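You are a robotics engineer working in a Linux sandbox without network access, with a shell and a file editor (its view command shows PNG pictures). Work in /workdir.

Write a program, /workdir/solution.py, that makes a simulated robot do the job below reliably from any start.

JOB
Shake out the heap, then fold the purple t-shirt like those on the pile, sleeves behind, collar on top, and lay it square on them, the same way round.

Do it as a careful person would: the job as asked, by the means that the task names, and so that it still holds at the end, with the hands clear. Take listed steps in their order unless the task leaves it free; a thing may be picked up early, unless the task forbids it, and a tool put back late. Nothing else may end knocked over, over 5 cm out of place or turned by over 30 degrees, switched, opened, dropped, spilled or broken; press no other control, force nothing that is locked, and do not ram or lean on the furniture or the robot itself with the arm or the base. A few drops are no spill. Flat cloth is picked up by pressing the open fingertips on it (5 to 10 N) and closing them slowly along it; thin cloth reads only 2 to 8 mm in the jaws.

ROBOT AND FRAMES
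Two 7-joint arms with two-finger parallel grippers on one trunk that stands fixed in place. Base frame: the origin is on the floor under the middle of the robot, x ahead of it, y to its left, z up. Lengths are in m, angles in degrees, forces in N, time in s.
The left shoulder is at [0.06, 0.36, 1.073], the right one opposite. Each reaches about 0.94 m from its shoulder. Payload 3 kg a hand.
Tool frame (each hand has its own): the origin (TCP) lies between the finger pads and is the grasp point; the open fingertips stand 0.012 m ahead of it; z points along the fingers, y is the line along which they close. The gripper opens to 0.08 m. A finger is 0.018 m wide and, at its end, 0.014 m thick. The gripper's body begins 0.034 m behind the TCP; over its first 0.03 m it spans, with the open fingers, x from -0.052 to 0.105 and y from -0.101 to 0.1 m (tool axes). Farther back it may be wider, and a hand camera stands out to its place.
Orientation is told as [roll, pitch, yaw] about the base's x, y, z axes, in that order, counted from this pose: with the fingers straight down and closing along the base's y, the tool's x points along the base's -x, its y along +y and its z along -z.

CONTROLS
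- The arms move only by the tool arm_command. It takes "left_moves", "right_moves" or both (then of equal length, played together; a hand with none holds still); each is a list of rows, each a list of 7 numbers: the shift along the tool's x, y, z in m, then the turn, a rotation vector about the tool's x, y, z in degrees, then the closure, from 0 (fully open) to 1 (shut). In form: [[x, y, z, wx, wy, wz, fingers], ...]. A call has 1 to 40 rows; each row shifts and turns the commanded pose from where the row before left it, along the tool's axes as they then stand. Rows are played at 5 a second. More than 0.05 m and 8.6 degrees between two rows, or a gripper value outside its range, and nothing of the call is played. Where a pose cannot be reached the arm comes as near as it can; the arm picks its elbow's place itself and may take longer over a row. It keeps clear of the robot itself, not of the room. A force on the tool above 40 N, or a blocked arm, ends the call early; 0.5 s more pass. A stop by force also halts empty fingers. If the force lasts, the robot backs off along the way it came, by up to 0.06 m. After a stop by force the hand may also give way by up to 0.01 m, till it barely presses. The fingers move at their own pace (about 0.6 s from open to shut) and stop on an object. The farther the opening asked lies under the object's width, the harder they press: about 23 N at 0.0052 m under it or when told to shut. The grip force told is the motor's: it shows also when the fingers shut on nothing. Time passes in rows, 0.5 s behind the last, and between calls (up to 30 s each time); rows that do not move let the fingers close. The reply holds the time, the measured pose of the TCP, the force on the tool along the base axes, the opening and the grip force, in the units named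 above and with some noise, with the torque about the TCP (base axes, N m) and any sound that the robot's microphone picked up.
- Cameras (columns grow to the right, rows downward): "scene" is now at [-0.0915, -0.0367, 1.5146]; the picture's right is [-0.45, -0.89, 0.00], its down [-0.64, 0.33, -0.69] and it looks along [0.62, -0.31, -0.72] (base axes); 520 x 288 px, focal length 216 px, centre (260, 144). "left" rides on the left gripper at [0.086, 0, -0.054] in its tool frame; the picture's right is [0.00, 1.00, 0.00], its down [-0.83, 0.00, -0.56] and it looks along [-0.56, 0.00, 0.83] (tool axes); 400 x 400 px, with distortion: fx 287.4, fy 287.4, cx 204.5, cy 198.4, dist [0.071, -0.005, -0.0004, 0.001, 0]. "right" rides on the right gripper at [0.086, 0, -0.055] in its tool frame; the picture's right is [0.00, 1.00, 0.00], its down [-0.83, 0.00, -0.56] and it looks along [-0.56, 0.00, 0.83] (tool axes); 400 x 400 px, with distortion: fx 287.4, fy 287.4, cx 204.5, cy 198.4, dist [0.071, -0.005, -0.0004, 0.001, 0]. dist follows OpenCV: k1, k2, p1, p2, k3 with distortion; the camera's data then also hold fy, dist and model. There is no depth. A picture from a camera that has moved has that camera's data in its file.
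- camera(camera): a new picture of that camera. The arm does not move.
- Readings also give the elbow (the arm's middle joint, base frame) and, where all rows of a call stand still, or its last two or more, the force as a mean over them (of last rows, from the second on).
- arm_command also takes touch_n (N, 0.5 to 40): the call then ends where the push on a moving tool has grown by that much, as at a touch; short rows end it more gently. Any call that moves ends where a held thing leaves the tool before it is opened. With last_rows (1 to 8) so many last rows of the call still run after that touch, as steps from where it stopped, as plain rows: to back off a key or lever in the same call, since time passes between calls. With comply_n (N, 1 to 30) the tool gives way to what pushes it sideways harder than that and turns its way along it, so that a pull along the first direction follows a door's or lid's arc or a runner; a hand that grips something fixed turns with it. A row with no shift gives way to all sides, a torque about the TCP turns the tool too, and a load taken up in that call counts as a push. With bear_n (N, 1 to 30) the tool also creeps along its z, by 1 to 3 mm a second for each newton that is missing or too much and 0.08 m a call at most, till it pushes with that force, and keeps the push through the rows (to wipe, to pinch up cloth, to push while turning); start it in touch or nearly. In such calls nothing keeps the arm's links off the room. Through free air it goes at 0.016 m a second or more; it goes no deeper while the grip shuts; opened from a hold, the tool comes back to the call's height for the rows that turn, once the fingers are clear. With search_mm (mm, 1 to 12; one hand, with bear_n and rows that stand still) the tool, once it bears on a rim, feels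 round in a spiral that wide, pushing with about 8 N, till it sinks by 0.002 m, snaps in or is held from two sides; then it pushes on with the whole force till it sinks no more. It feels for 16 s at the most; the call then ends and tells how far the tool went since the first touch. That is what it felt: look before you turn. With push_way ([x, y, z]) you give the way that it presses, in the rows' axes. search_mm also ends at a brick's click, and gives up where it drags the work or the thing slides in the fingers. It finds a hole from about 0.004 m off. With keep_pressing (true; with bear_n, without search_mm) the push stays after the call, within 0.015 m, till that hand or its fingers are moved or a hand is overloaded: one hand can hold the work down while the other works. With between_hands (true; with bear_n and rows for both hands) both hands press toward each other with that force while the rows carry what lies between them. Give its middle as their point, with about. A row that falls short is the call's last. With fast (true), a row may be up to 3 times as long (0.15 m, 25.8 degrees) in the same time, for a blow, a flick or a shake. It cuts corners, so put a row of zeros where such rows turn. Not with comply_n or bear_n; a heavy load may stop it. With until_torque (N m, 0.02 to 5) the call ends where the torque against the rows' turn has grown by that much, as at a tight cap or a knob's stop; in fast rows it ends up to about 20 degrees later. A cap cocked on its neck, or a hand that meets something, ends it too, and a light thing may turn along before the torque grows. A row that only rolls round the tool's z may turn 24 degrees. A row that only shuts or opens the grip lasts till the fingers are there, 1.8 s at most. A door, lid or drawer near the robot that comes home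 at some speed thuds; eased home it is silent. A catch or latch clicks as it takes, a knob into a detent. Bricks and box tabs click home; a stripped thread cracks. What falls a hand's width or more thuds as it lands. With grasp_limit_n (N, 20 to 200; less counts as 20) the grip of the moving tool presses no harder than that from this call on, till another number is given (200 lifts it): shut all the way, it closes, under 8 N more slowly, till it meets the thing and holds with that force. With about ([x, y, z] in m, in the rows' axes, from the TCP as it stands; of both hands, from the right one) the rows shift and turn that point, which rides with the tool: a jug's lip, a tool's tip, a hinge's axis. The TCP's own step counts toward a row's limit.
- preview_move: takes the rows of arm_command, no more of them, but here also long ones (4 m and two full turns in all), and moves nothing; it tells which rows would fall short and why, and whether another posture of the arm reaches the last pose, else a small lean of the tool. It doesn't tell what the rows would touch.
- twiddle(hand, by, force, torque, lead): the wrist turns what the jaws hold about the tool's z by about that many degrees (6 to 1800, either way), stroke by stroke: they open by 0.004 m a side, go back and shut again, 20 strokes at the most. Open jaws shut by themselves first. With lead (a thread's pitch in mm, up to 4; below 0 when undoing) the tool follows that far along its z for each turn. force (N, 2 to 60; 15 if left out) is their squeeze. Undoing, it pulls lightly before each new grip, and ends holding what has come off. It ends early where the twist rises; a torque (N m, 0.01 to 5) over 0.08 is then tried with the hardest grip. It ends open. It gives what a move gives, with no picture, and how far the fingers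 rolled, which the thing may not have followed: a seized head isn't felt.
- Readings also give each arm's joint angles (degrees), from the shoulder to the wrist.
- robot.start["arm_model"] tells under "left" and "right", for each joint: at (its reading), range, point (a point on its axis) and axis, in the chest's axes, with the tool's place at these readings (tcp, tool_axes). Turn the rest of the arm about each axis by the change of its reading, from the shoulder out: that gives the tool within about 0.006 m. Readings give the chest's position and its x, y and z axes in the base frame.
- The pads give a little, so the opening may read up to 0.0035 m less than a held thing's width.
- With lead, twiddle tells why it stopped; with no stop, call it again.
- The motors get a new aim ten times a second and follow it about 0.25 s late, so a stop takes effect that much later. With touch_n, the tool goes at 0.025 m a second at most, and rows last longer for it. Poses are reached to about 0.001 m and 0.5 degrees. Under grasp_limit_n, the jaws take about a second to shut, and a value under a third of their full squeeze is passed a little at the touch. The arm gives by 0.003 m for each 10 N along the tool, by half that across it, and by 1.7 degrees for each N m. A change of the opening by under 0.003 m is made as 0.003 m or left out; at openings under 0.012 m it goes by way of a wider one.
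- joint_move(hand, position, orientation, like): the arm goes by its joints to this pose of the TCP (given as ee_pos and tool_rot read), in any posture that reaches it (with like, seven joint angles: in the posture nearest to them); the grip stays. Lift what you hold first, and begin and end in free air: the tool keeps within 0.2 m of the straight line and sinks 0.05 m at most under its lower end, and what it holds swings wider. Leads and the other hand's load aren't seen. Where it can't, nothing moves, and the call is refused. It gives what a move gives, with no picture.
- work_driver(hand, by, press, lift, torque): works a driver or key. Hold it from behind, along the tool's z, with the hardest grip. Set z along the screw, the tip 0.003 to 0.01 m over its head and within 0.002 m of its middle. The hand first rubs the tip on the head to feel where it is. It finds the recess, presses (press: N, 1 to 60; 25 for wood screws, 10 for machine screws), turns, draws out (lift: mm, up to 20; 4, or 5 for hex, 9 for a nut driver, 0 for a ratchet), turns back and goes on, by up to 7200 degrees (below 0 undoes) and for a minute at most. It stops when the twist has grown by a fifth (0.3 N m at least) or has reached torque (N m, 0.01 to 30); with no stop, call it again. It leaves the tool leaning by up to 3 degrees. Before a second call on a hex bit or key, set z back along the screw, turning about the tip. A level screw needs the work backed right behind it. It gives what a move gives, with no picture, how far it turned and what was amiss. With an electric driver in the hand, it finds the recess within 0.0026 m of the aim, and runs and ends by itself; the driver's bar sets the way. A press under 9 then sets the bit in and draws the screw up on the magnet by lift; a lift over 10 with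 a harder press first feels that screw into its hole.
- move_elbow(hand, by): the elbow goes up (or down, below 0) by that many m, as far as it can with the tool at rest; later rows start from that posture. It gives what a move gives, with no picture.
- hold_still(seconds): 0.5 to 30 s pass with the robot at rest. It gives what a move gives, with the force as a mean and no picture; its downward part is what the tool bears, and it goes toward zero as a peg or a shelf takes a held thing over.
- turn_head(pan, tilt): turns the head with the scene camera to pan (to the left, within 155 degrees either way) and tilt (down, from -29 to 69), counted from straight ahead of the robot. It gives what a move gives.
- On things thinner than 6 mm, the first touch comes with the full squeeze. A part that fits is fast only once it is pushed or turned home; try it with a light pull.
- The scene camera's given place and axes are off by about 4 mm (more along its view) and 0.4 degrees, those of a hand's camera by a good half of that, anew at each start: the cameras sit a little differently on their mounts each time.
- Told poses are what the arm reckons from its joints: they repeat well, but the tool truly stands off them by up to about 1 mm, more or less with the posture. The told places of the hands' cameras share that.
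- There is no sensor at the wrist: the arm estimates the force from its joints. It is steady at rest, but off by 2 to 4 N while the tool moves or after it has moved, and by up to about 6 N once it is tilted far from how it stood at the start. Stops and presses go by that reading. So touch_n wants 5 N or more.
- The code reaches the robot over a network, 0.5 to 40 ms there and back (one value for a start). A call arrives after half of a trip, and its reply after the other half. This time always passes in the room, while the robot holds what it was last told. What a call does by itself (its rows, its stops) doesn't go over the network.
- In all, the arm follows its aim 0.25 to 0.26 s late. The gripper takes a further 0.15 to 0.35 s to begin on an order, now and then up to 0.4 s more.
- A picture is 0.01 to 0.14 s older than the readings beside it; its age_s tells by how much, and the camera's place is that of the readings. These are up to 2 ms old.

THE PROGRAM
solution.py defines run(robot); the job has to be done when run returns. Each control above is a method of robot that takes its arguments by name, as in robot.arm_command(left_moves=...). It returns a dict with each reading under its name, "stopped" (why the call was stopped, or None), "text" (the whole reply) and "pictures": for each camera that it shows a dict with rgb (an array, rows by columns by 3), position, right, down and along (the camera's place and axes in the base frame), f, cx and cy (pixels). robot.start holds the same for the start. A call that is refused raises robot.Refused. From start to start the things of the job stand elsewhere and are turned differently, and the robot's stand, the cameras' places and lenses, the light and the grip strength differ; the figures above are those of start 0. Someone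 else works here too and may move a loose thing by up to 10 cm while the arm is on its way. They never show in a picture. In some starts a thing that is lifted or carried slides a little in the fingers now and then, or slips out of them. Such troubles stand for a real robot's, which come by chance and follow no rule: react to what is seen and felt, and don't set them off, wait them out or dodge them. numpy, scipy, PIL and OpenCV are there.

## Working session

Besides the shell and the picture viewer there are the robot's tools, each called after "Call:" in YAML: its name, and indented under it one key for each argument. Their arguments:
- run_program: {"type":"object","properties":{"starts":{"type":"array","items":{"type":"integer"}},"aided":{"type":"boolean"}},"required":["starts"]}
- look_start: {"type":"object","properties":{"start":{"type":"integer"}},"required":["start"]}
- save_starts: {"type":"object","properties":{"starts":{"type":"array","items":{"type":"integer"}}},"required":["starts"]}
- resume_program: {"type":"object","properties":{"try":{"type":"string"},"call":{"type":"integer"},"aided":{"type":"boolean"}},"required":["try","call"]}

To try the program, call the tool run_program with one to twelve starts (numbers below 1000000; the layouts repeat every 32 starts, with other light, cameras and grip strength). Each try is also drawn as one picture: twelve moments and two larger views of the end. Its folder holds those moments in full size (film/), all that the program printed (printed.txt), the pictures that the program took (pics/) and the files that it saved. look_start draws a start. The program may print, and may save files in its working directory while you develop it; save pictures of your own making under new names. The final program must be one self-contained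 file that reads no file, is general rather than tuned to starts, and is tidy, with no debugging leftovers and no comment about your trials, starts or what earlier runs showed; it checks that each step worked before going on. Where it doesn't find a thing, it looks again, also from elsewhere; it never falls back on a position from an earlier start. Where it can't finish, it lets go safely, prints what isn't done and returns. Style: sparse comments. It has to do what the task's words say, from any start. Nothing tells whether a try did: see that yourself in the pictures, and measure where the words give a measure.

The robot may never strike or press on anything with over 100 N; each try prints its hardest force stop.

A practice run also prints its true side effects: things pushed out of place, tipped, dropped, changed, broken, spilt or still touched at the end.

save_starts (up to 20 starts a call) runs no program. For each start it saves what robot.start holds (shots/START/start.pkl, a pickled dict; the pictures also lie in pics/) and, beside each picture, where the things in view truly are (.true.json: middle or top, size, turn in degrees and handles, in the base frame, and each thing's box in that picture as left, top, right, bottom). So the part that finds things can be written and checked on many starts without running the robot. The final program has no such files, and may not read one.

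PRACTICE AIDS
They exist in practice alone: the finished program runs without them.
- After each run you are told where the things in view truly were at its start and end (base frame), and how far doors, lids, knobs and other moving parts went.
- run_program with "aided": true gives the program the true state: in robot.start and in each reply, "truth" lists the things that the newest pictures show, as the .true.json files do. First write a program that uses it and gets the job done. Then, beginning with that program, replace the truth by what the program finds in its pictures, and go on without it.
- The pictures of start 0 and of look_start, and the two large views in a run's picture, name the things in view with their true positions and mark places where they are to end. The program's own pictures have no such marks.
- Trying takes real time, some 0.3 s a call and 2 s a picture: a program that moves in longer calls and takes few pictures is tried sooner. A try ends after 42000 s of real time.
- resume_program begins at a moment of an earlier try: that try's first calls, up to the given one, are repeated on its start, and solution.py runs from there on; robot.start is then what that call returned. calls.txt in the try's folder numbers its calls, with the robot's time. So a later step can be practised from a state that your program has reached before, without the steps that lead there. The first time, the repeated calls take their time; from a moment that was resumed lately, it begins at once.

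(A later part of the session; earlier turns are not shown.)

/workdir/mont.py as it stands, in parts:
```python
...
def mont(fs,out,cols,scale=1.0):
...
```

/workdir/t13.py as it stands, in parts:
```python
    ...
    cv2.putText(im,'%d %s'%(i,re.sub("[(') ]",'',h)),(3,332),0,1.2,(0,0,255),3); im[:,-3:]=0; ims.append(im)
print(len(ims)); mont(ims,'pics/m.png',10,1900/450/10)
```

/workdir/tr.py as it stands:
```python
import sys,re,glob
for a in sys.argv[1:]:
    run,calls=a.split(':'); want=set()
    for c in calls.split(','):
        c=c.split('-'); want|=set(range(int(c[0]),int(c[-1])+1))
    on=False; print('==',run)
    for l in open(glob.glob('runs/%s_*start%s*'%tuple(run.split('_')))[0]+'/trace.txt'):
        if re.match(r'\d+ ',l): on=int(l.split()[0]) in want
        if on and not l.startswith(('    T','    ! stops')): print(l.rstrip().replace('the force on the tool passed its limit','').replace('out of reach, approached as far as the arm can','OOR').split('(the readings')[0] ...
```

Call:
run_program:
  starts: [128,132,134,136,139,141,143,145,146,149,150,152]
  aided: true

```text
start 128: the program ran to its end; ended at 439 s after 225 calls; force stops 0; side effects: none; picture: runs/029_start128/film.png
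truly, at the start (base frame, m): purple t-shirt middle [0.658, -0.323, 0.779], its own corners (two of the hem, then the upper outer ends) [[0.717, -0.422, 0.737], [0.702, -0.36, 0.737], [0.769, -0.252, 0.746], [0.734, -0.336, 0.737]], the middle of its top edge [0.642, -0.248, 0.759], 13% lying open
truly, at the end (base frame, m): purple t-shirt middle [0.709, -0.785, 0.788], its own corners (two of the hem, then the upper outer ends) [[0.862, -0.776, 0.785], [0.851, -0.845, 0.785], [0.777, -0.728, 0.798], [0.779, -0.701, 0.784]], the middle of its top edge [0.879, -0.796, 0.777], 26% lying open; paperback book middle [0.669, 0.4, 0.728], turned -89.0 degrees; paperback book middle [0.671, 0.397, 0.717], turned -93.0 degrees
truly, parts that move: top C key turns from 0 (shut) to 5 (open) degrees: -0 at the start, -0 to -0 on the way, -0 at the end; high B key turns from 0 (shut) to 5 (open) degrees: -0 at the start, -0 to -0 on the way, -0 at the end; high E key turns from 0 (shut) to 5 (open) degrees: -0 at the start, -0 to -0 on the way, -0 at the end; middle B key turns from 0 (shut) to 5 (open) degrees: -0 at the start, -0 to -0 on the way, -0 at the end

start 132: the program ran to its end; ended at 520 s after 266 calls; force stops 0; side effects: none; picture: runs/029_start132/film.png
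truly, at the start (base frame, m): purple t-shirt middle [0.689, -0.244, 0.794], its own corners (two of the hem, then the upper outer ends) [[0.548, -0.233, 0.754], [0.686, -0.227, 0.754], [0.623, -0.339, 0.755], [0.604, -0.184, 0.753]], the middle of its top edge [0.827, -0.222, 0.761], 13% lying open; folded yellow t-shirt middle [0.747, -0.577, 0.782], turned -86.0 degrees; folded teal t-shirt middle [0.754, -0.583, 0.762], turned -89.0 degrees
truly, at the end (base frame, m): purple t-shirt middle [0.686, -0.162, 0.803], its own corners (two of the hem, then the upper outer ends) [[0.584, -0.084, 0.754], [0.677, -0.067, 0.754], [0.718, -0.1, 0.77], [0.703, -0.114, 0.841]], the middle of its top edge [0.689, -0.172, 0.863], 13% lying open; paperback book middle [0.613, 0.465, 0.744], turned -82.0 degrees; paperback book middle [0.615, 0.462, 0.733], turned -86.0 degrees
truly, parts that move: top C key turns from 0 (shut) to 5 (open) degrees: -0 at the start, -0 to -0 on the way, -0 at the end; high B key turns from 0 (shut) to 5 (open) degrees: -0 at the start, -0 to -0 on the way, -0 at the end; high E key turns from 0 (shut) to 5 (open) degrees: -0 at the start, -0 to -0 on the way, -0 at the end; middle B key turns from 0 (shut) to 5 (open) degrees: -0 at the start, -0 to -0 on the way, -0 at the end
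fold: the right hand holds nothing
fold: the right hand fell short
Not done: the shirt does not lie neatly folded on the pile.

start 134: the program ran to its end; ended at 458 s after 230 calls; force stops 0; side effects: none; picture: runs/029_start134/film.png
truly, at the start (base frame, m): purple t-shirt middle [0.635, -0.282, 0.779], its own corners (two of the hem, then the upper outer ends) [[0.762, -0.218, 0.74], [0.647, -0.295, 0.739], [0.643, -0.167, 0.741], [0.74, -0.289, 0.739]], the middle of its top edge [0.529, -0.373, 0.747], 13% lying open; folded yellow t-shirt middle [0.711, -0.689, 0.767], turned -95.0 degrees; folded teal t-shirt middle [0.715, -0.7, 0.747], turned -97.0 degrees
truly, at the end (base frame, m): purple t-shirt middle [0.659, -0.202, 0.785], its own corners (two of the hem, then the upper outer ends) [[0.619, -0.167, 0.742], [0.681, -0.121, 0.739], [0.615, -0.116, 0.748], [0.62, -0.211, 0.798]], the middle of its top edge [0.63, -0.149, 0.799], 13% lying open; paperback book middle [0.625, 0.425, 0.73], turned -87.0 degrees; paperback book middle [0.627, 0.421, 0.719], turned -91.0 degrees
truly, parts that move: high A sharp key turns from 0 (shut) to 5 (open) degrees: -0 at the start, -0 to -0 on the way, -0 at the end; high G sharp key turns from 0 (shut) to 5 (open) degrees: -0 at the start, -0 to -0 on the way, -0 at the end; high F sharp key turns from 0 (shut) to 5 (open) degrees: -0 at the start, -0 to -0 on the way, -0 at the end; top C key turns from 0 (shut) to 5 (open) degrees: -0 at the start, -0 to -0 on the way, -0 at the end; high B key turns from 0 (shut) to 5 (open) degrees: -0 at the start, -0 to -0 on the way, -0 at the end; high A key turns from 0 (shut) to 5 (open) degrees: -0 at the start, -0 to -0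 on the way, -0 at the end; high F key turns from 0 (shut) to 5 (open) degrees: -0 at the start, -0 to -0 on the way, -0 at the end; high E key turns from 0 (shut) to 5 (open) degrees: -0 at the start, -0 to -0 on the way, -0 at the end

start 136: the program ran to its end; ended at 542 s after 262 calls; force stops 0; side effects: none; picture: runs/029_start136/film.png
truly, at the start (base frame, m): purple t-shirt middle [0.667, -0.241, 0.785], its own corners (two of the hem, then the upper outer ends) [[0.799, -0.295, 0.745], [0.665, -0.259, 0.745], [0.758, -0.171, 0.746], [0.73, -0.324, 0.744]], the middle of its top edge [0.529, -0.221, 0.752], 13% lying open
truly, at the end (base frame, m): purple t-shirt middle [0.677, -0.135, 0.778], its own corners (two of the hem, then the upper outer ends) [[0.599, -0.056, 0.756], [0.665, -0.155, 0.856], [0.653, -0.195, 0.753], [0.736, -0.016, 0.751]], the middle of its top edge [0.58, -0.193, 0.745], 15% lying open; paperback book middle [0.591, 0.461, 0.735], turned -82.0 degrees; paperback book middle [0.594, 0.458, 0.724], turned -86.0 degrees
truly, parts that move: high A sharp key turns from 0 (shut) to 5 (open) degrees: -0 at the start, -0 to -0 on the way, -0 at the end; high G sharp key turns from 0 (shut) to 5 (open) degrees: -0 at the start, -0 to -0 on the way, -0 at the end; high F sharp key turns from 0 (shut) to 5 (open) degrees: -0 at the start, -0 to -0 on the way, -0 at the end; high D sharp key turns from 0 (shut) to 5 (open) degrees: -0 at the start, -0 to -0 on the way, -0 at the end; top C key turns from 0 (shut) to 5 (open) degrees: -0 at the start, -0 to -0 on the way, -0 at the end; high C sharp key turns from 0 (shut) to 5 (open) degrees: -0 at the start, -0 to -0 on the way, -0 at the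 end; high B key turns from 0 (shut) to 5 (open) degrees: -0 at the start, -0 to -0 on the way, -0 at the end; high A key turns from 0 (shut) to 5 (open) degrees: -0 at the start, -0 to -0 on the way, -0 at the end
fold: the right hand holds nothing
fold: the shirt did not open out
Not done: the shirt does not lie neatly folded on the pile.

start 139: the program ran to its end; ended at 434 s after 219 calls; force stops 1, the hardest at 40 N; side effects: none; picture: runs/029_start139/film.png
truly, at the start (base frame, m): purple t-shirt middle [0.687, -0.242, 0.785], its own corners (two of the hem, then the upper outer ends) [[0.793, -0.194, 0.744], [0.729, -0.202, 0.744], [0.629, -0.124, 0.753], [0.709, -0.167, 0.744]], the middle of its top edge [0.611, -0.249, 0.766], 13% lying open
truly, at the end (base frame, m): purple t-shirt middle [0.776, -0.657, 0.795], its own corners (two of the hem, then the upper outer ends) [[0.896, -0.597, 0.79], [0.929, -0.685, 0.786], [0.822, -0.581, 0.807], [0.864, -0.591, 0.795]], the middle of its top edge [0.954, -0.67, 0.784], 27% lying open; paperback book middle [0.625, 0.472, 0.735], turned -84.0 degrees; paperback book middle [0.627, 0.469, 0.724], turned -88.0 degrees
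truly, parts that move: high A sharp key turns from 0 (shut) to 5 (open) degrees: -0 at the start, -0 to -0 on the way, -0 at the end; high G sharp key turns from 0 (shut) to 5 (open) degrees: -0 at the start, -0 to -0 on the way, -0 at the end; high F sharp key turns from 0 (shut) to 5 (open) degrees: -0 at the start, -0 to -0 on the way, -0 at the end; high D sharp key turns from 0 (shut) to 5 (open) degrees: -0 at the start, -0 to -0 on the way, -0 at the end; top C key turns from 0 (shut) to 5 (open) degrees: -0 at the start, -0 to -0 on the way, -0 at the end; high B key turns from 0 (shut) to 5 (open) degrees: -0 at the start, -0 to -0 on the way, -0 at the end; high C sharp key turns from 0 (shut) to 5 (open) degrees: -0 at the start, -0 to -0 on the way, -0 at the end; high A key turns from 0 (shut) to 5 (open) degrees: -0 at the start, -0 to -0 on the way, -0 at the end
fold: stopped in row 3 (right hand): the held thing left the tool; the commanded pose is now the measured one

start 141: the program ran to its end; ended at 366 s after 187 calls; force stops 0; side effects: none; picture: runs/029_start141/film.png
truly, at the start (base frame, m): purple t-shirt middle [0.692, -0.177, 0.785], its own corners (two of the hem, then the upper outer ends) [[0.806, -0.195, 0.744], [0.748, -0.167, 0.743], [0.708, -0.047, 0.753], [0.75, -0.127, 0.743]], the middle of its top edge [0.624, -0.142, 0.765], 13% lying open
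truly, at the end (base frame, m): purple t-shirt middle [0.772, -0.606, 0.795], its own corners (two of the hem, then the upper outer ends) [[0.893, -0.569, 0.791], [0.906, -0.636, 0.788], [0.845, -0.529, 0.809], [0.807, -0.518, 0.789]], the middle of its top edge [0.962, -0.594, 0.782], 28% lying open; paperback book middle [0.56, 0.533, 0.734], turned -78.0 degrees; paperback book middle [0.562, 0.53, 0.723], turned -82.0 degrees
truly, parts that move: high A sharp key turns from 0 (shut) to 5 (open) degrees: -0 at the start, -0 to -0 on the way, -0 at the end; high G sharp key turns from 0 (shut) to 5 (open) degrees: -0 at the start, -0 to -0 on the way, -0 at the end; high F sharp key turns from 0 (shut) to 5 (open) degrees: -0 at the start, -0 to -0 on the way, -0 at the end; high D sharp key turns from 0 (shut) to 5 (open) degrees: -0 at the start, -0 to -0 on the way, -0 at the end; top C key turns from 0 (shut) to 5 (open) degrees: -0 at the start, -0 to -0 on the way, -0 at the end; high B key turns from 0 (shut) to 5 (open) degrees: -0 at the start, -0 to -0 on the way, -0 at the end; high C sharp key turns from 0 (shut) to 5 (open) degrees: -0 at the start, -0 to -0 on the way, -0 at the end; high A key turns from 0 (shut) to 5 (open) degrees: -0 at the start, -0 to -0 on the way, -0 at the end

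start 143: the program ran to its end; ended at 717 s after 377 calls; force stops 0; side effects: none; picture: runs/029_start143/film.png
truly, at the start (base frame, m): purple t-shirt middle [0.65, -0.344, 0.777], its own corners (two of the hem, then the upper outer ends) [[0.508, -0.35, 0.738], [0.645, -0.327, 0.737], [0.597, -0.446, 0.739], [0.558, -0.295, 0.737]], the middle of its top edge [0.784, -0.304, 0.745], 13% lying open; folded yellow t-shirt middle [0.691, -0.696, 0.765], turned -82.0 degrees
truly, at the end (base frame, m): purple t-shirt middle [0.661, -0.238, 0.782], its own corners (two of the hem, then the upper outer ends) [[0.631, -0.258, 0.757], [0.662, -0.277, 0.737], [0.645, -0.22, 0.737], [0.607, -0.247, 0.751]], the middle of its top edge [0.62, -0.214, 0.759], 12% lying open; paperback book middle [0.681, 0.369, 0.728], turned -91.0 degrees; paperback book middle [0.683, 0.366, 0.717], turned -95.0 degrees
truly, parts that move: top C key turns from 0 (shut) to 5 (open) degrees: -0 at the start, -0 to -0 on the way, -0 at the end; high B key turns from 0 (shut) to 5 (open) degrees: -0 at the start, -0 to -0 on the way, -0 at the end; middle B key turns from 0 (shut) to 5 (open) degrees: -0 at the start, -0 to -0 on the way, -0 at the end
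fold: the left hand holds nothing
fold: stopped in row 13 (right hand): the held thing left the tool; the commanded pose is now the measured one
fold: the shirt would not lie flat
fold: the right hand holds nothing
Not done: the shirt does not lie neatly folded on the pile.

start 145: the program ran to its end; ended at 532 s after 289 calls; force stops 0; side effects: none; picture: runs/029_start145/film.png
truly, at the start (base frame, m): purple t-shirt middle [0.651, -0.29, 0.789], its own corners (two of the hem, then the upper outer ends) [[0.581, -0.166, 0.75], [0.663, -0.277, 0.749], [0.535, -0.287, 0.751], [0.653, -0.185, 0.749]], the middle of its top edge [0.746, -0.392, 0.757], 13% lying open; folded yellow t-shirt middle [0.746, -0.589, 0.777], turned -98.0 degrees; folded teal t-shirt middle [0.75, -0.604, 0.757], turned -101.0 degrees
truly, at the end (base frame, m): purple t-shirt middle [0.652, -0.158, 0.791], its own corners (two of the hem, then the upper outer ends) [[0.64, -0.054, 0.749], [0.534, -0.187, 0.781], [0.638, -0.183, 0.872], [0.61, -0.065, 0.756]], the middle of its top edge [0.624, -0.128, 0.819], 13% lying open; paperback book middle [0.645, 0.422, 0.74], turned -87.0 degrees; paperback book middle [0.647, 0.419, 0.729], turned -91.0 degrees
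truly, parts that move: high A sharp key turns from 0 (shut) to 5 (open) degrees: -0 at the start, -0 to -0 on the way, -0 at the end; high G sharp key turns from 0 (shut) to 5 (open) degrees: -0 at the start, -0 to -0 on the way, -0 at the end; high F sharp key turns from 0 (shut) to 5 (open) degrees: -0 at the start, -0 to -0 on the way, -0 at the end; top C key turns from 0 (shut) to 5 (open) degrees: -0 at the start, -0 to -0 on the way, -0 at the end; high B key turns from 0 (shut) to 5 (open) degrees: -0 at the start, -0 to -0 on the way, -0 at the end; high F key turns from 0 (shut) to 5 (open) degrees: -0 at the start, -0 to -0 on the way, -0 at the end; high E key turns from 0 (shut) to 5 (open) degrees: -0 at the start, -0 to -0 on the way, -0 at the end; middle B key turns from 0 (shut) to 5 (open) degrees: -0 at the start, -0 to -0 on the way, -0 at the end
fold: the shirt is not in view
fold: the shirt did not open out
Not done: the shirt does not lie neatly folded on the pile.

start 146: the program ran to its end; ended at 662 s after 335 calls; force stops 0; side effects: none; picture: runs/029_start146/film.png
truly, at the start (base frame, m): purple t-shirt middle [0.65, -0.328, 0.779], its own corners (two of the hem, then the upper outer ends) [[0.702, -0.431, 0.738], [0.691, -0.368, 0.738], [0.765, -0.265, 0.747], [0.725, -0.346, 0.737]], the middle of its top edge [0.639, -0.252, 0.76], 13% lying open
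truly, at the end (base frame, m): purple t-shirt middle [0.679, -0.712, 0.789], its own corners (two of the hem, then the upper outer ends) [[0.836, -0.684, 0.786], [0.832, -0.773, 0.783], [0.742, -0.643, 0.794], [0.744, -0.631, 0.785]], the middle of its top edge [0.846, -0.72, 0.783], 26% lying open; paperback book middle [0.656, 0.394, 0.728], turned -88.0 degrees; paperback book middle [0.658, 0.391, 0.717], turned -92.0 degrees
truly, parts that move: high A sharp key turns from 0 (shut) to 5 (open) degrees: -0 at the start, -0 to -0 on the way, -0 at the end; high G sharp key turns from 0 (shut) to 5 (open) degrees: -0 at the start, -0 to -0 on the way, -0 at the end; high F sharp key turns from 0 (shut) to 5 (open) degrees: -0 at the start, -0 to -0 on the way, -0 at the end; top C key turns from 0 (shut) to 5 (open) degrees: -0 at the start, -0 to -0 on the way, -0 at the end; high B key turns from 0 (shut) to 5 (open) degrees: -0 at the start, -0 to -0 on the way, -0 at the end; high F key turns from 0 (shut) to 5 (open) degrees: -0 at the start, -0 to -0 on the way, -0 at the end; high E key turns from 0 (shut) to 5 (open) degrees: -0 at the start, -0 to -0 on the way, -0 at the end; middle B key turns from 0 (shut) to 5 (open) degrees: -0 at the start, -0 to -0 on the way, -0 at the end
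fold: the left hand holds nothing
fold: the shirt does not lie neatly on the pile
Not done: the shirt does not lie neatly folded on the pile.
tidy: the pile is not back in its place

start 149: the program ran to its end; ended at 726 s after 393 calls; force stops 0; side effects: none; picture: runs/029_start149/film.png
truly, at the start (base frame, m): purple t-shirt middle [0.666, -0.271, 0.795], its own corners (two of the hem, then the upper outer ends) [[0.781, -0.257, 0.754], [0.718, -0.246, 0.754], [0.647, -0.141, 0.763], [0.709, -0.207, 0.754]], the middle of its top edge [0.591, -0.255, 0.776], 13% lying open
truly, at the end (base frame, m): purple t-shirt middle [0.665, -0.155, 0.8], its own corners (two of the hem, then the upper outer ends) [[0.615, -0.078, 0.758], [0.688, -0.199, 0.754], [0.631, -0.042, 0.754], [0.651, -0.204, 0.852]], the middle of its top edge [0.631, -0.152, 0.836], 14% lying open; paperback book middle [0.636, 0.448, 0.745], turned -86.0 degrees; paperback book middle [0.638, 0.445, 0.734], turned -90.0 degrees
truly, parts that move: top C key turns from 0 (shut) to 5 (open) degrees: -0 at the start, -0 to -0 on the way, -0 at the end; high B key turns from 0 (shut) to 5 (open) degrees: -0 at the start, -0 to -0 on the way, -0 at the end; high E key turns from 0 (shut) to 5 (open) degrees: -0 at the start, -0 to -0 on the way, -0 at the end; middle B key turns from 0 (shut) to 5 (open) degrees: -0 at the start, -0 to -0 on the way, -0 at the end

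start 150: the program ran to its end; ended at 559 s after 296 calls; force stops 0; side effects: none; picture: runs/029_start150/film.png
truly, at the start (base frame, m): purple t-shirt middle [0.652, -0.306, 0.789], its own corners (two of the hem, then the upper outer ends) [[0.75, -0.244, 0.747], [0.688, -0.261, 0.747], [0.578, -0.198, 0.756], [0.663, -0.23, 0.747]], the middle of its top edge [0.577, -0.324, 0.769], 13% lying open; folded yellow t-shirt middle [0.664, -0.73, 0.775], turned -105.0 degrees
truly, at the end (base frame, m): purple t-shirt middle [0.637, -0.183, 0.796], its own corners (two of the hem, then the upper outer ends) [[0.575, -0.192, 0.753], [0.582, -0.253, 0.747], [0.67, -0.196, 0.747], [0.584, -0.167, 0.779]], the middle of its top edge [0.585, -0.102, 0.747], 11% lying open; paperback book middle [0.64, 0.408, 0.738], turned -88.0 degrees; paperback book middle [0.642, 0.405, 0.727], turned -92.0 degrees
truly, parts that move: high A sharp key turns from 0 (shut) to 5 (open) degrees: -0 at the start, -0 to -0 on the way, -0 at the end; high G sharp key turns from 0 (shut) to 5 (open) degrees: -0 at the start, -0 to -0 on the way, -0 at the end; high F sharp key turns from 0 (shut) to 5 (open) degrees: -0 at the start, -0 to -0 on the way, -0 at the end; high D sharp key turns from 0 (shut) to 5 (open) degrees: -0 at the start, -0 to -0 on the way, -0 at the end; top C key turns from 0 (shut) to 5 (open) degrees: -0 at the start, -0 to -0 on the way, -0 at the end; high B key turns from 0 (shut) to 5 (open) degrees: -0 at the start, -0 to -0 on the way, -0 at the end; high C sharp key turns from 0 (shut) to 5 (open) degrees: -0 at the start, -0 to -0 on the way, -0 at the end; high A key turns from 0 (shut) to 5 (open) degrees: -0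 at the start, -0 to -0 on the way, -0 at the end
fold: the right hand holds nothing
Not done: the shirt does not lie neatly folded on the pile.

start 152: the program ran to its end; ended at 414 s after 209 calls; force stops 0; side effects: none; picture: runs/029_start152/film.png
truly, at the start (base frame, m): purple t-shirt middle [0.652, -0.275, 0.79], its own corners (two of the hem, then the upper outer ends) [[0.779, -0.337, 0.75], [0.649, -0.292, 0.75], [0.748, -0.211, 0.751], [0.709, -0.362, 0.749]], the middle of its top edge [0.515, -0.245, 0.757], 13% lying open; folded yellow t-shirt middle [0.706, -0.758, 0.778], turned -87.0 degrees
truly, at the end (base frame, m): purple t-shirt middle [0.681, -0.754, 0.801], its own corners (two of the hem, then the upper outer ends) [[0.8, -0.68, 0.793], [0.805, -0.78, 0.795], [0.75, -0.672, 0.808], [0.721, -0.656, 0.798]], the middle of its top edge [0.87, -0.745, 0.789], 28% lying open; paperback book middle [0.648, 0.431, 0.74], turned -88.0 degrees; paperback book middle [0.65, 0.428, 0.729], turned -92.0 degrees
truly, parts that move: high A sharp key turns from 0 (shut) to 5 (open) degrees: -0 at the start, -0 to -0 on the way, -0 at the end; high G sharp key turns from 0 (shut) to 5 (open) degrees: -0 at the start, -0 to -0 on the way, -0 at the end; high F sharp key turns from 0 (shut) to 5 (open) degrees: -0 at the start, -0 to -0 on the way, -0 at the end; top C key turns from 0 (shut) to 5 (open) degrees: -0 at the start, -0 to -0 on the way, -0 at the end; high B key turns from 0 (shut) to 5 (open) degrees: -0 at the start, -0 to -0 on the way, -0 at the end; high F key turns from 0 (shut) to 5 (open) degrees: -0 at the start, -0 to -0 on the way, -0 at the end; high E key turns from 0 (shut) to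 5 (open) degrees: -0 at the start, -0 to -0 on the way, -0 at the end; high C key turns from 0 (shut) to 5 (open) degrees: -0 at the start, -0 to -0 on the way, -0 at the end
fold: the shirt is not in view
```

```bash
cd /workdir; cat > sm.sh <<'E'
for r in runs/$1_start*; do echo "== $r"; awk '/^[0-9]/{c=$1;t=int($2)} /^# hang/{h=$3" "$4} /^# length/{printf "L%s(%s) ", $3, c} /^# hold/{$1="";$2="";print c,t,$0,h} /^# flat/{print c,t,"flat",$5,$7; next} /^# (TROUBLE|box|berth|judge|unwind)/{print c,t,$0}' $r/trace.txt | sed 's/Frame//g' | cut -c1-120; done
E
bash sm.sh 029
```

```text
== runs/029_start128
L0.436(17) L0.69(24) 34 65   [hem,neck] 0.6521 0.042
49 89   [far shoulder,hem] 0.7128 0.0225
59 108   [hem,hem] 0.4421 0.0373
73 129   [neck,hem] 0.6976 0.0291
87 152   [far cuff,hem] 0.7857 0.0073
101 174   [cuff,cuff] 0.7127 0.0381
114 194   [hem,far cuff] 0.7958 0.0071
124 213   [hem,shoulder] 0.615 0.0112
131 230 flat [0.0022,0.0157,0.04] 2948
142 251 flat [0.0032,0.0188,0.0236] 0
150 269 # box ([0.5841,-0.3159],-5.6) [0.273,0.6793]
162 293 # box ([0.5838,-0.2473],-5.2) [0.275,0.3464]
171 309 # box ([0.6065,-0.0064],-13.0) [0.2815,0.1883]
171 309 # berth ([0.6005,-0.0981],-4.6) 6 ([0.5604,-0.2955],79.4)
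199 369 # box ([0.607,-0.0063],-13.0) [0.2824,0.1878]
205 385 # judge [-0.0115,-0.0106,0.0091,-0.0029] [-0.0028,-0.0118,0.0174,-0.001] -5.106
== runs/029_start132
L0.452(17) L0.712(24) 36 65   [twist,twist] 0.7416 0.0207
L0.728(44) 58 99   [far cuff,hem] 0.8 0.0209
72 120   [cuff,cuff] 0.7331 0.0265
84 139   [hem,far cuff] 0.8 0.0049
97 163   [hem,shoulder] 0.635 0.0212
102 172 flat [0.0025,0.0103,0.0398] 0
113 193 flat [0.0025,0.0186,0.0233] 1337
127 220 flat [0.0041,0.0164,0.0209] 0
135 238 # box ([0.6035,-0.2501],3.8) [0.2682,0.6789]
146 259 # box ([0.608,-0.174],0.0) [0.268,0.328]
156 277 # box ([0.6124,0.0492],-3.0) [0.2784,0.1837]
156 277 # berth ([0.613,-0.046],0.0) 3 ([0.5989,-0.2467],87.0)
183 335 # box ([0.6138,0.0475],-3.6) [0.2803,0.1844]
185 341 # TROUBLE second pinch [right]
187 347 # TROUBLE the right hand holds nothing
L0.318(218) L0.83(225) 233 459   [far shoulder,hem] 0.7204 0.0183
245 479   [shoulder,hem] 0.6161 0.0417
250 487 # TROUBLE the right hand fell short
== runs/029_start134
L0.352(17) L0.76(24) 38 65   [far cuff,hem] 0.7664 0.0347
48 83   [cuff,cuff] 0.6849 0.0135
62 104   [hem,far cuff] 0.8 0.0109
72 125   [hem,shoulder] 0.608 0.0097
78 137 flat [0.0032,0.017,0.0415] 0
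90 161 flat [0.0042,0.0306,0.0374] 1506
103 185 flat [0.0043,0.0259,0.0289] 0
118 215 flat [0.005,0.0297,0.0338] 1260
131 239 flat [0.0036,0.0232,0.0278] 0
139 255 # box ([0.554,-0.2882],-0.8) [0.2846,0.6897]
150 278 # box ([0.5574,-0.2149],-1.2) [0.2841,0.3471]
160 296 # box ([0.565,0.028],0.0) [0.286,0.188]
160 296 # berth ([0.561,-0.0677],-1.2) 1 ([0.5493,-0.2685],87.8)
194 370 # box ([0.565,0.027],0.0) [0.286,0.19]
200 386 # judge [0.018,0.004,-0.012,-0.0006] [0.024,0.001,-0.004,0.005] 0.9548
200 386 # TROUBLE forced recovery
== runs/029_start136
L0.424(17) L0.75(24) 36 67   [twist,twist] 0.7562 0.0214
L0.778(44) 57 106   [far cuff,hem] 0.7817 0.0295
68 129   [cuff,cuff] 0.6795 0.0137
80 148   [hem,far cuff] 0.7814 0.0358
92 170   [hem,shoulder] 0.6354 0.0205
97 179 flat [0.0047,0.024,0.0321] 3192
112 207 flat [0.0031,0.0258,0.0296] 0
120 224 # box ([0.5934,-0.2608],1.3) [0.2689,0.6867]
123 231 # TROUBLE second pinch [left]
133 254 # box ([0.586,-0.187],0.0) [0.268,0.354]
143 271 # box ([0.5911,0.0322],-2.7) [0.2688,0.1834]
143 271 # berth ([0.579,-0.0664],-6.7) 0 ([0.5515,-0.2655],83.3)
183 359 # box ([0.5907,0.0314],-3.4) [0.268,0.1842]
185 365 # TROUBLE second pinch [right]
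187 371 # TROUBLE the right hand holds nothing
L0.318(221) L0.776(228) 240 492   [far cuff,hem] 0.7566 0.0184
240 492 # TROUBLE the shirt did not open out
== runs/029_start139
16 25 # TROUBLE stopped in row 3 (right hand): the held thing left the tool; the commanded pose is now the measured one
L0.44(23) L0.656(30) 43 74   [hem,far shoulder] 0.702 0.0506
55 96   [hem,far cuff] 0.6715 0.0549
65 117   None 0.6094 0.0663
L0.734(73) 86 150   [hem,far cuff] 0.8 0.0281
97 173   [hem,shoulder] 0.6094 0.022
102 183 flat [0.003,0.0134,0.0384] 3090
114 206 flat [0.0032,0.0261,0.0316] 0
127 231 flat [0.0037,0.0213,0.0268] 1627
138 252 flat [0.0032,0.0158,0.0201] 0
147 270 # box ([0.5925,-0.2444],1.3) [0.2829,0.6847]
159 294 # box ([0.585,-0.162],0.0) [0.282,0.348]
169 313 # box ([0.5878,0.0487],-8.8) [0.2788,0.1844]
169 313 # berth ([0.5812,-0.0479],-4.3) 0 ([0.5621,-0.248],85.7)
198 378 # box ([0.5878,0.0489],-8.8) [0.2788,0.1847]
204 393 # judge [0.0046,-0.0113,0.0013,0.0029] [0.0079,-0.0043,0.0047,0.0144] -2.356
== runs/029_start141
L0.372(17) L0.772(24) 36 66   [far cuff,hem] 0.7724 0.0217
48 86   [cuff,cuff] 0.6725 0.0152
62 105   [hem,far cuff] 0.8 0.0106
74 126   [hem,shoulder] 0.635 0.0194
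79 136 flat [0.0036,0.0111,0.0204] 0
90 156 flat [0.0035,0.0099,0.0152] 1105
104 183 flat [0.0029,0.0179,0.0196] 0
112 201 # box ([0.6068,-0.2589],8.8) [0.286,0.6803]
124 225 # box ([0.6021,-0.192],1.0) [0.2813,0.3374]
134 243 # box ([0.593,0.046],0.0) [0.29,0.192]
134 243 # berth ([0.5918,-0.05],0.0) 2 ([0.581,-0.2509],88.0)
166 311 # box ([0.593,0.046],0.0) [0.29,0.192]
172 328 # judge [0.0011,0.0108,-0.0053,-0.0044] [0.0078,0.0042,0.002,0.001] 0.0991
== runs/029_start143
L0.43(17) L0.672(24) 38 67   [twist,twist] 0.7277 0.0474
L0.694(47) 60 110   [hem,far cuff] 0.7277 0.026
71 132   [hem,shoulder] 0.5954 0.022
76 142 flat [0.0028,0.0148,0.0286] 2872
88 165 flat [0.0042,0.0264,0.0315] 0
96 182 # box ([0.5608,-0.3389],-3.6) [0.2893,0.6839]
99 189 # TROUBLE second pinch [left]
101 194 # TROUBLE the left hand holds nothing
L0.83(104) 105 205 # TROUBLE stopped in row 13 (right hand): the held thing left the tool; the commanded pose is now the
L0.38(113) L0.694(120) 132 254   [hem,far shoulder] 0.687 0.0428
146 274   [hem,far cuff] 0.7343 0.0464
156 294   [hem,shoulder] 0.62 0.0536
162 307 flat [0.0094,0.0478,0.078] 2520
177 330 flat [0.0098,0.0316,0.059] 923
192 354 flat [0.0063,0.0242,0.0344] 1827
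206 381 flat [0.0088,0.0246,0.0359] 0
220 405 flat [0.0107,0.0281,0.0424] 907
220 405 # TROUBLE the shirt would not lie flat
L0.694(228) 240 438   [far cuff,hem] 0.7514 0.0185
252 458   [cuff,cuff] 0.7132 0.0217
264 478   [hem,far cuff] 0.8 0.0116
275 501   [hem,shoulder] 0.6136 0.0267
280 511 flat [0.0047,0.0152,0.0334] 2938
292 535 flat [0.0041,0.0262,0.0309] 0
300 551 # box ([0.5599,-0.3411],-3.7) [0.2937,0.6862]
310 569 # box ([0.5806,-0.2671],-11.9) [0.2998,0.3287]
320 588 # box ([0.6496,-0.0128],-15.2) [0.2914,0.1947]
320 588 # berth ([0.6254,-0.1067],-15.4) 0 ([0.5683,-0.2995],74.6)
348 646 # box ([0.6496,-0.0129],-15.5) [0.2919,0.1946]
350 653 # TROUBLE second pinch [right]
352 659 # TROUBLE the right hand holds nothing
== runs/029_start145
L0.316(17) L0.668(24) 36 67   [twist,twist] 0.7272 0.0255
L0.716(44) 57 105   [hem,far cuff] 0.8 0.0337
61 112 # TROUBLE the shirt is not in view
L0.456(71) L0.83(78) 84 167   [hem,neck] 0.6846 0.041
96 188   [hem,fold] 0.5021 0.0417
110 208   [twist,twist] 0.6087 0.043
L0.64(119) 129 245   [far shoulder,hem] 0.6738 0.0553
144 268   [cuff,cuff] 0.6065 0.0572
159 289   [cuff,cuff] 0.7036 0.0285
L0.798(168) 179 332   [far shoulder,hem] 0.762 0.018
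194 355   [hem,fold] 0.5692 0.0498
208 381   [twist,twist] 0.7122 0.0258
L0.758(216) 226 417   [neck,hem] 0.7507 0.0188
239 438   [twist,twist] 0.8 0.0459
L0.748(248) 260 477   [far cuff,hem] 0.7683 0.027
272 496   [cuff,cuff] 0.5996 0.0447
272 496 # TROUBLE the shirt did not open out
== runs/029_start146
L0.338(17) L0.756(24) 39 72   [far cuff,hem] 0.7977 0.0207
51 92   [cuff,cuff] 0.7185 0.0256
65 114   [hem,far cuff] 0.7968 0.0141
78 136   [hem,shoulder] 0.6424 0.0147
83 146 flat [0.0024,0.0113,0.0264] 6
94 167 flat [0.0028,0.0213,0.0266] 2305
106 190 flat [0.0027,0.0228,0.0257] 0
118 213 flat [0.0028,0.0206,0.0251] 2221
131 239 flat [0.0027,0.0161,0.0198] 6
139 254 # box ([0.5657,-0.3156],-1.6) [0.2845,0.6771]
142 261 # TROUBLE second pinch [left]
144 266 # TROUBLE the left hand holds nothing
L0.778(147) 155 288   [far cuff,hem] 0.6741 0.0343
165 307   [cuff,cuff] 0.5887 0.0312
179 327   [hem,far cuff] 0.7837 0.0231
189 345   [hem,shoulder] 0.6178 0.0211
194 356 flat [0.0028,0.0197,0.0412] 3799
205 377 flat [0.0026,0.023,0.0282] 0
218 401 flat [0.0032,0.0221,0.0278] 2366
229 422 flat [0.0028,0.0148,0.0197] 4
237 440 # box ([0.5719,-0.323],-4.4) [0.2715,0.6837]
248 462 # box ([0.5785,-0.2498],-9.5) [0.2752,0.336]
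258 480 # box ([0.6024,0.0073],-1.2) [0.2928,0.1803]
258 480 # berth ([0.6052,-0.084],0.0) 9 ([0.571,-0.2826],81.0)
289 546 # box ([0.6025,0.0073],-1.2) [0.2927,0.1803]
295 562 # judge [0.006,-0.0004,0.0007,-0.0237] [0.0113,-0.0001,0.0086,-0.0215] -3.08
295 562 # TROUBLE the shirt does not lie neatly on the pile
326 643 # TROUBLE the pile is not back in its place
== runs/029_start149
L0.37(17) L0.762(24) 34 62   [far shoulder,hem] 0.747 0.0115
50 85   [cuff,cuff] 0.5641 0.0424
64 105   [far cuff,hem] 0.683 0.0484
79 126   [cuff,cuff] 0.6389 0.0461
L0.804(87) 98 163   [hem,neck] 0.6993 0.045
111 187   [hem,fold] 0.5736 0.0443
126 208   [far shoulder,hem] 0.6248 0.0424
140 227   [hem,fold] 0.5089 0.0527
L0.812(148) 160 262   [far shoulder,hem] 0.7645 0.0357
175 289   [hem,hem] 0.4403 0.0472
189 309   [twist,twist] 0.6477 0.0509
L0.686(198) 210 351   [hem,far shoulder] 0.766 0.02
222 370   [hem,fold] 0.6116 0.0421
237 396   [hem,far cuff] 0.7273 0.0272
247 416   [hem,shoulder] 0.6094 0.0308
252 426 flat [0.0066,0.0306,0.0659] 2688
267 451 flat [0.0024,0.0265,0.0314] 0
278 472 flat [0.0032,0.0245,0.0297] 1300
290 494 flat [0.0029,0.021,0.0249] 0
298 510 # box ([0.5728,-0.2692],-1.5) [0.2749,0.6857]
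309 533 # box ([0.573,-0.193],0.0) [0.278,0.346]
319 550 # box ([0.577,0.062],0.0) [0.29,0.196]
319 550 # berth ([0.5729,-0.0434],-3.7) 0 ([0.5558,-0.2437],86.3)
353 625 # box ([0.576,0.062],0.0) [0.288,0.196]
359 642 # judge [0.0212,0.0037,-0.0105,0.0066] [0.0262,0.0034,0.002,0.0128] 3.318
359 642 # TROUBLE forced recovery
== runs/029_start150
L0.28(17) L0.774(24) 34 65   [far shoulder,hem] 0.7384 0.0197
47 85   [cuff,cuff] 0.4699 0.0584
59 105   [far cuff,hem] 0.6216 0.0537
74 131   [hem,far cuff] 0.6556 0.0459
86 151   [neck,hem] 0.6536 0.028
100 171   [hem,far shoulder] 0.7412 0.0259
114 192   [twist,twist] 0.7607 0.0426
L0.728(122) 134 231   [far cuff,hem] 0.8 0.0223
149 254   [cuff,cuff] 0.7404 0.0276
162 274   [hem,far cuff] 0.8 0.0016
172 294   [hem,shoulder] 0.62 0.0214
178 306 flat [0.0021,0.0133,0.0403] 0
190 328 flat [0.0042,0.0205,0.0244] 1716
202 351 flat [0.0035,0.0177,0.0222] 0
210 367 # box ([0.5594,-0.3033],-3.9) [0.2798,0.6771]
220 386 # box ([0.5624,-0.2376],-7.9) [0.2772,0.339]
230 407 # box ([0.6115,-0.0025],-17.2) [0.2829,0.1838]
230 407 # berth ([0.6018,-0.0954],-6.7) 4 ([0.5612,-0.2926],79.3)
267 488 # box ([0.6114,-0.0022],-17.2) [0.2826,0.1832]
269 494 # TROUBLE second pinch [right]
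271 499 # TROUBLE the right hand holds nothing
== runs/029_start152
L0.434(17) 20 34 # TROUBLE the shirt is not in view
L0.566(27) L0.728(34) 46 85   [twist,twist] 0.7874 0.0197
L0.766(54) 66 121   [far cuff,hem] 0.8 0.022
78 140   [cuff,cuff] 0.7064 0.015
88 157   [hem,far cuff] 0.7654 0.0307
98 177   [hem,shoulder] 0.6192 0.0241
103 188 flat [0.002,0.0124,0.041] 0
114 210 flat [0.0031,0.0237,0.0281] 1459
126 235 flat [0.0033,0.0236,0.026] 0
134 250 # box ([0.5688,-0.2879],-2.9) [0.2703,0.682]
145 275 # box ([0.5729,-0.2158],-6.6) [0.2767,0.3422]
155 294 # box ([0.6035,0.0561],-6.5) [0.2868,0.1977]
155 294 # berth ([0.5915,-0.0447],-7.9) 0 ([0.5597,-0.2432],82.1)
185 352 # box ([0.6027,0.0556],-6.8) [0.2876,0.1979]
191 368 # judge [0.0077,0.0072,-0.0176,0.0014] [0.0118,0.0042,-0.0108,0.0065] 0.3619
```

```bash
cd /workdir && python3 tr.py 029_132:183-188 029_136:183-187 029_143:348-352 029_150:267-271 | cut -c1-150 | grep -v '^    l\|^    T'; for a in 128:200-201 134:195-196 139:199-200 141:167-168 146:290-291 149:354-355 152:186-187; do python3 tr.py 029_$a | cut -c1-110; done; grep -h survey runs/029_start1{32,36,43,50,28,34,39,41,46,49,52}/trace.txt | grep '^#' | cut -c1-60
```

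```text
== 029_132
183 335.1 look<view<overview ['right']
# box Frame([0.6138,0.0475],-3.6) [0.2803,0.1844]
184 338.2 pinch<take_end<stack 17:40:01
    r [0.7394,-0.0139,0.7867] [0,0,67] F [0.9,0.7,4.5] w 0.04 0.0 e [0.37,-0.27,1.14] q [10,65,28,64,-30,58,-27]
185 341.4 grip<gather<pinch 17:43:39
    r [0.7385,-0.0149,0.7802] [0,-0,67] F [1.8,0.3,1.7] w 0.0 24.2 e [0.37,-0.27,1.14] q [9,66,28,64,-30,57,-28]
# TROUBLE second pinch [right]
186 343.5 pinch<take_end<stack 17:45:51
    r [0.7385,-0.0143,0.7831] [0,-0,67] F [1.4,-0.2,4.7] w 0.04 0.1 e [0.37,-0.27,1.14] q [10,65,28,64,-30,57,-28]
187 347.0 grip<gather<pinch 17:49:37
    r [0.7377,-0.0145,0.7748] [0,0,67] F [1.3,-0.3,5] w 0.0 24.5 e [0.37,-0.27,1.13] q [10,66,28,64,-30,57,-27]
# TROUBLE the right hand holds nothing
188 349.5 release<clear_table<fold 17:52:38
    r [0.7369,-0.0139,0.8525] [0,0,67] F [1.7,-0.4,0.5] w 0.04 0.1 e [0.36,-0.28,1.18] q [8,58,29,67,-28,62,-28]
== 029_136
183 359.1 look<view<overview ['right']
# box Frame([0.5907,0.0314],-3.4) [0.268,0.1842]
184 362.2 pinch<take_end<stack 17:34:41
    r [0.6967,-0.0474,0.7772] [0,-0,63] F [-1.4,1.3,5.2] w 0.0405 0.4 e [0.36,-0.3,1.19] q [5,56,27,84,-30,47,-21]
185 365.8 grip<gather<pinch 17:38:19
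    r [0.6966,-0.0486,0.773] [0,0,63] F [-1.2,0.1,3.1] w 0.0 28.9 e [0.36,-0.3,1.19] q [5,56,26,84,-30,47,-21]
# TROUBLE second pinch [right]
186 367.9 pinch<take_end<stack 17:40:12
    r [0.6953,-0.0485,0.7744] [0,-0,63] F [-0.8,0.1,4] w 0.0399 0.1 e [0.36,-0.3,1.19] q [5,55,26,85,-30,46,-21]
187 371.5 grip<gather<pinch 17:43:48
    r [0.6947,-0.0488,0.7692] [0,0,63] F [0.8,1.4,6.6] w 0.0 29.1 e [0.36,-0.3,1.19] q [5,56,26,84,-30,47,-21]
# TROUBLE the right hand holds nothing
== 029_143
348 646.6 look<view<overview ['right']
# box Frame([0.6496,-0.0129],-15.5) [0.2919,0.1946]
349 649.9 pinch<take_end<stack 19:08:58
    r [0.756,-0.1031,0.7699] [0,-0,55] F [-0.5,-2.2,3.3] w 0.04 0.1 e [0.37,-0.31,1.16] q [3,62,25,72,-28,52,-21]
350 653.6 grip<gather<pinch 19:10:15
    r [0.7548,-0.1036,0.7602] [-0,-0,55] F [-0.1,-1.5,3.3] w 0.0 30.7 e [0.37,-0.31,1.15] q [3,62,24,73,-28,51,-21]
# TROUBLE second pinch [right]
351 655.7 pinch<take_end<stack 19:10:59
    r [0.7565,-0.1046,0.7668] [0,-0,55] F [0.8,-2.6,2.9] w 0.04 0.0 e [0.37,-0.31,1.16] q [3,62,24,72,-28,51,-22]
352 659.2 grip<gather<pinch 19:12:12
    r [0.7555,-0.105,0.7529] [0,-0,55] F [-0.5,-1,3.2] w 0.0 30.9 e [0.37,-0.31,1.15] q [3,63,24,72,-28,50,-22]
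# TROUBLE the right hand holds nothing
== 029_150
267 488.0 look<view<overview ['right']
# box Frame([0.6114,-0.0022],-17.2) [0.2826,0.1832]
268 491.1 pinch<take_end<stack 18:33:36
    r [0.723,-0.0714,0.7833] [0,-0,63] F [-0.9,-0.7,8.2] w 0.0398 0.5 e [0.36,-0.3,1.18] q [4,57,26,80,-28,49,-26]
269 494.2 grip<gather<pinch 18:35:59
    r [0.7216,-0.0732,0.7785] [0,0,64] F [1.3,0.4,0.8] w 0.0 28.9 e [0.36,-0.3,1.18] q [4,57,25,80,-28,49,-26]
# TROUBLE second pinch [right]
270 496.4 pinch<take_end<stack 18:37:24
    r [0.7223,-0.0715,0.7778] [0,0,64] F [4,-0.5,1.7] w 0.0399 0.0 e [0.36,-0.3,1.18] q [4,57,25,80,-28,49,-26]
271 499.9 grip<gather<pinch 18:39:47
    r [0.7221,-0.0718,0.7685] [0,-0,63] F [-1.2,-1,7.1] w 0.0 27.6 e [0.36,-0.3,1.18] q [4,58,25,80,-28,48,-26]
# TROUBLE the right hand holds nothing
== 029_128
200 372.3 pinch<take_end<stack 17:58:25
    l [0.4921,-0.0545,0.7702] [0,-12,-64] F [-0.5,0.5,0.7] w 0.0402 0.0 e [0.27,0.22,1.28] q [30,37,12,122,-13
    r [0.7146,-0.0821,0.7691] [0,-0,64] F [0.1,0.8,6.3] w 0.0402 0.2 e [0.36,-0.31,1.19] q [3,56,25,83,-28,47,
201 375.4 grip<gather<pinch 18:01:17
    l [0.4944,-0.0553,0.7658] [0,-12,-64] F [2.4,1.7,4.9] w 0.0086 8.3 e [0.28,0.22,1.27] q [30,38,12,122,-13,
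    r [0.7125,-0.0818,0.7665] [0,-0,64] F [-1.8,-0.8,4.6] w 0.0039 36.2 e [0.36,-0.31,1.19] q [3,56,25,84,-29,
# corners Frame([0.5989,-0.0963],-5.7) [[-0.1102,-0.0275],[0.1151,-0.0259]]
# roll -0.0474 0.3427 [[-0.1102,-0.0008],[0.1151,0.0008]]
== 029_134
195 373.3 pinch<take_end<stack 17:36:31
    l [0.4445,-0.0468,0.7716] [0,-12,-58] F [0.6,0.5,1.7] w 0.0401 0.3 e [0.23,0.2,1.3] q [42,32,4,130,2,6,-14
    r [0.6782,-0.0436,0.7711] [0,0,70] F [-1.4,1.5,3.8] w 0.0397 0.0 e [0.35,-0.28,1.21] q [10,52,21,89,-24,43
196 376.9 grip<gather<pinch 17:39:45
    l [0.4464,-0.0475,0.7666] [0,-12,-58] F [3.3,2.2,5.1] w 0.0061 13.3 e [0.23,0.19,1.29] q [43,33,4,130,2,5,
    r [0.677,-0.045,0.7671] [0,-0,70] F [-2.6,-0.8,3.1] w 0.0023 11.9 e [0.35,-0.28,1.21] q [9,52,21,89,-24,43
# corners Frame([0.563,-0.068],0.0) [[-0.117,-0.018],[0.115,-0.024]]
# roll -0.038 0.339 [[-0.117,0.003],[0.115,-0.003]]
== 029_139
199 381.5 pinch<take_end<stack 17:53:05
    l [0.4691,-0.0007,0.7778] [0,-12,-62] F [1.3,-1.8,2.6] w 0.04 0.0 e [0.26,0.24,1.3] q [28,30,11,133,-6,6,-
    r [0.7018,-0.02,0.7775] [-0,-0,66] F [1.2,-1.4,5.4] w 0.0398 0.1 e [0.36,-0.28,1.18] q [7,59,28,79,-31,50,
200 384.6 grip<gather<pinch 17:56:23
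    l [0.4706,-0.0005,0.7729] [1,-12,-62] F [3.5,-0.6,5.4] w 0.0056 24.2 e [0.26,0.23,1.3] q [29,31,10,133,-6,
    r [0.7011,-0.021,0.7746] [0,0,66] F [-0.1,-0.9,3.1] w 0.004 7.3 e [0.36,-0.28,1.17] q [7,59,27,79,-31,50,-
# corners Frame([0.5812,-0.0479],-4.3) [[-0.1144,-0.0374],[0.1163,-0.0367]]
# roll -0.0643 0.3492 [[-0.1144,-0.0003],[0.1163,0.0003]]
== 029_141
167 315.1 pinch<take_end<stack 17:14:47
    l [0.4811,-0.0145,0.7775] [-0,-12,-58] F [2.3,0.3,3.2] w 0.0398 0.3 e [0.25,0.22,1.3] q [34,32,7,130,2,7,-
    r [0.7242,-0.0143,0.7757] [0,-0,70] F [-0.7,-1,3.6] w 0.0398 0.2 e [0.37,-0.28,1.15] q [9,63,28,70,-31,54,
168 318.2 grip<gather<pinch 17:17:50
    l [0.4825,-0.0137,0.7739] [0,-12,-58] F [2.8,-0.1,5] w 0.0048 25.4 e [0.25,0.22,1.3] q [34,32,7,130,1,6,-2
    r [0.7241,-0.0151,0.7715] [0,-0,70] F [-3.2,0.4,4.5] w 0.002 40.8 e [0.37,-0.27,1.15] q [9,64,28,70,-31,54
# corners Frame([0.5918,-0.05],0.0) [[-0.1078,-0.034],[0.1322,-0.036]]
# roll -0.06 0.347 [[-0.1078,0.001],[0.1322,-0.001]]
== 029_146
290 549.6 pinch<take_end<stack 18:45:44
    l [0.4826,-0.029,0.7749] [0,-12,-60] F [-1.4,1.2,8.9] w 0.0406 0.1 e [0.24,0.21,1.29] q [38,33,5,128,8,8,-
    r [0.725,-0.0592,0.7703] [0,0,68] F [-1.3,0,2] w 0.0402 0.0 e [0.37,-0.3,1.17] q [5,60,26,77,-29,50,-29]
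291 552.7 grip<gather<pinch 18:47:30
    l [0.4826,-0.0273,0.7742] [0,-12,-60] F [0.1,0.3,5.1] w 0.002 27.9 e [0.24,0.21,1.29] q [38,33,4,128,8,8,-
    r [0.724,-0.0597,0.7624] [0,-0,68] F [-1.5,-0.4,3.7] w 0.0023 10.4 e [0.37,-0.3,1.16] q [5,60,26,77,-29,49
# corners Frame([0.6015,-0.0819],-2.3) [[-0.1195,-0.0472],[0.1215,-0.0268]]
# roll -0.048 0.333 [[-0.1195,-0.0102],[0.1215,0.0102]]
== 029_149
354 628.2 pinch<take_end<stack 19:16:02
    l [0.4541,0.0007,0.7873] [0,-12,-62] F [0.1,-0.8,0.5] w 0.0397 0.0 e [0.23,0.22,1.32] q [37,27,6,136,14,6,
    r [0.6952,-0.0137,0.7866] [0,-0,65] F [-1.9,0.5,3.5] w 0.0401 0.0 e [0.36,-0.28,1.18] q [7,57,28,80,-31,50
355 631.9 grip<gather<pinch 19:17:15
    l [0.4565,-0.0004,0.7807] [0,-12,-62] F [2.8,-0.2,4.7] w 0.004 35.0 e [0.23,0.22,1.31] q [37,28,6,135,14,5
    r [0.6943,-0.0142,0.7806] [0,-0,66] F [-2.5,0.4,3.8] w 0.0019 35.1 e [0.36,-0.28,1.18] q [7,58,28,80,-31,5
# corners Frame([0.5707,-0.0447],-4.5) [[-0.1179,-0.0356],[0.1205,-0.0402]]
# roll -0.0627 0.3468 [[-0.1179,0.0023],[0.1205,-0.0023]]
== 029_152
186 355.5 pinch<take_end<stack 17:43:48
    l [0.478,0.0089,0.7836] [-0,-12,-66] F [0.5,0,2.9] w 0.04 0.3 e [0.24,0.23,1.31] q [34,29,6,133,17,8,-43]
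    r [0.7194,-0.0262,0.7838] [0,-0,62] F [-0.4,-0.3,5.5] w 0.04 0.2 e [0.36,-0.28,1.17] q [7,60,28,74,-30,53,
187 358.6 grip<gather<pinch 17:47:03
    l [0.4793,0.0092,0.7791] [-0,-12,-66] F [2.2,0,4.8] w 0.0047 43.9 e [0.24,0.22,1.31] q [34,30,7,132,17,7,-
    r [0.7184,-0.0262,0.7807] [0,-0,62] F [-0.4,1.9,4.6] w 0.0014 44.0 e [0.36,-0.28,1.17] q [7,60,28,75,-30,5
# corners Frame([0.5911,-0.0451],-8.0) [[-0.1175,-0.0371],[0.123,-0.0366]]
# roll -0.0633 0.3484 [[-0.1175,-0.0002],[0.123,0.0002]]
# survey 0.7517 Frame([0.4451,0.1476],2.0) Frame([0.7417,-0.
# survey 0.7438 Frame([0.4292,0.1451],2.0) Frame([0.781,-0.6
# survey 0.7362 Frame([0.4714,0.0791],-6.2) Frame([0.6787,-0
# survey 0.7462 Frame([0.4441,0.1115],-4.5) Frame([0.6532,-0
# survey 0.7357 Frame([0.466,0.1018],-4.8) Frame([0.7104,-0.
# survey 0.7372 Frame([0.4306,0.1275],-2.8) Frame([0.6999,-0
# survey 0.7422 Frame([0.4487,0.16],-0.2) Frame([0.8008,-0.6
# survey 0.7418 Frame([0.4147,0.2003],6.2) Frame([0.7839,-0.
# survey 0.7364 Frame([0.4568,0.0944],-4.5) Frame([0.6668,-0
# survey 0.7519 Frame([0.4475,0.1447],-2.8) Frame([0.6955,-0
# survey 0.7486 Frame([0.4516,0.1327],-3.8) Frame([0.6952,-0
```

```bash
cd /workdir && cat > vv.py <<'E'
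from tools import *
# vv.py COLS SCALE r0 r1 c0 c1 029_132:183 ...
cols,sc,r0,r1,c0,c1=[eval(x) for x in sys.argv[1:7]]; ims=[]
for a in sys.argv[7:]:
    r,cs=a.split(':')
    for c in cs.split(','):
        im=cv2.resize(cv2.imread('runs/%s_start%s/v%03d.jpg'%(*r.split('_'),int(c)))[r0:r1,c0:c1],None,fx=sc,fy=sc,interpolation=cv2.INTER_CUBIC)
        cv2.putText(im,r[4:]+':'+c,(3,18),0,0.6,(0,0,255),2); ims.append(im)
mont(ims,'pics/m.png',cols,1)
E
python3 vv.py 6 1.8 165 370 130 305 029_132:183 029_136:183 029_143:348 029_150:267 029_128:199 029_134:194 029_139:198 029_141:166 029_146:289 029_149:353 029_152:185
```

```text
(no output)
```

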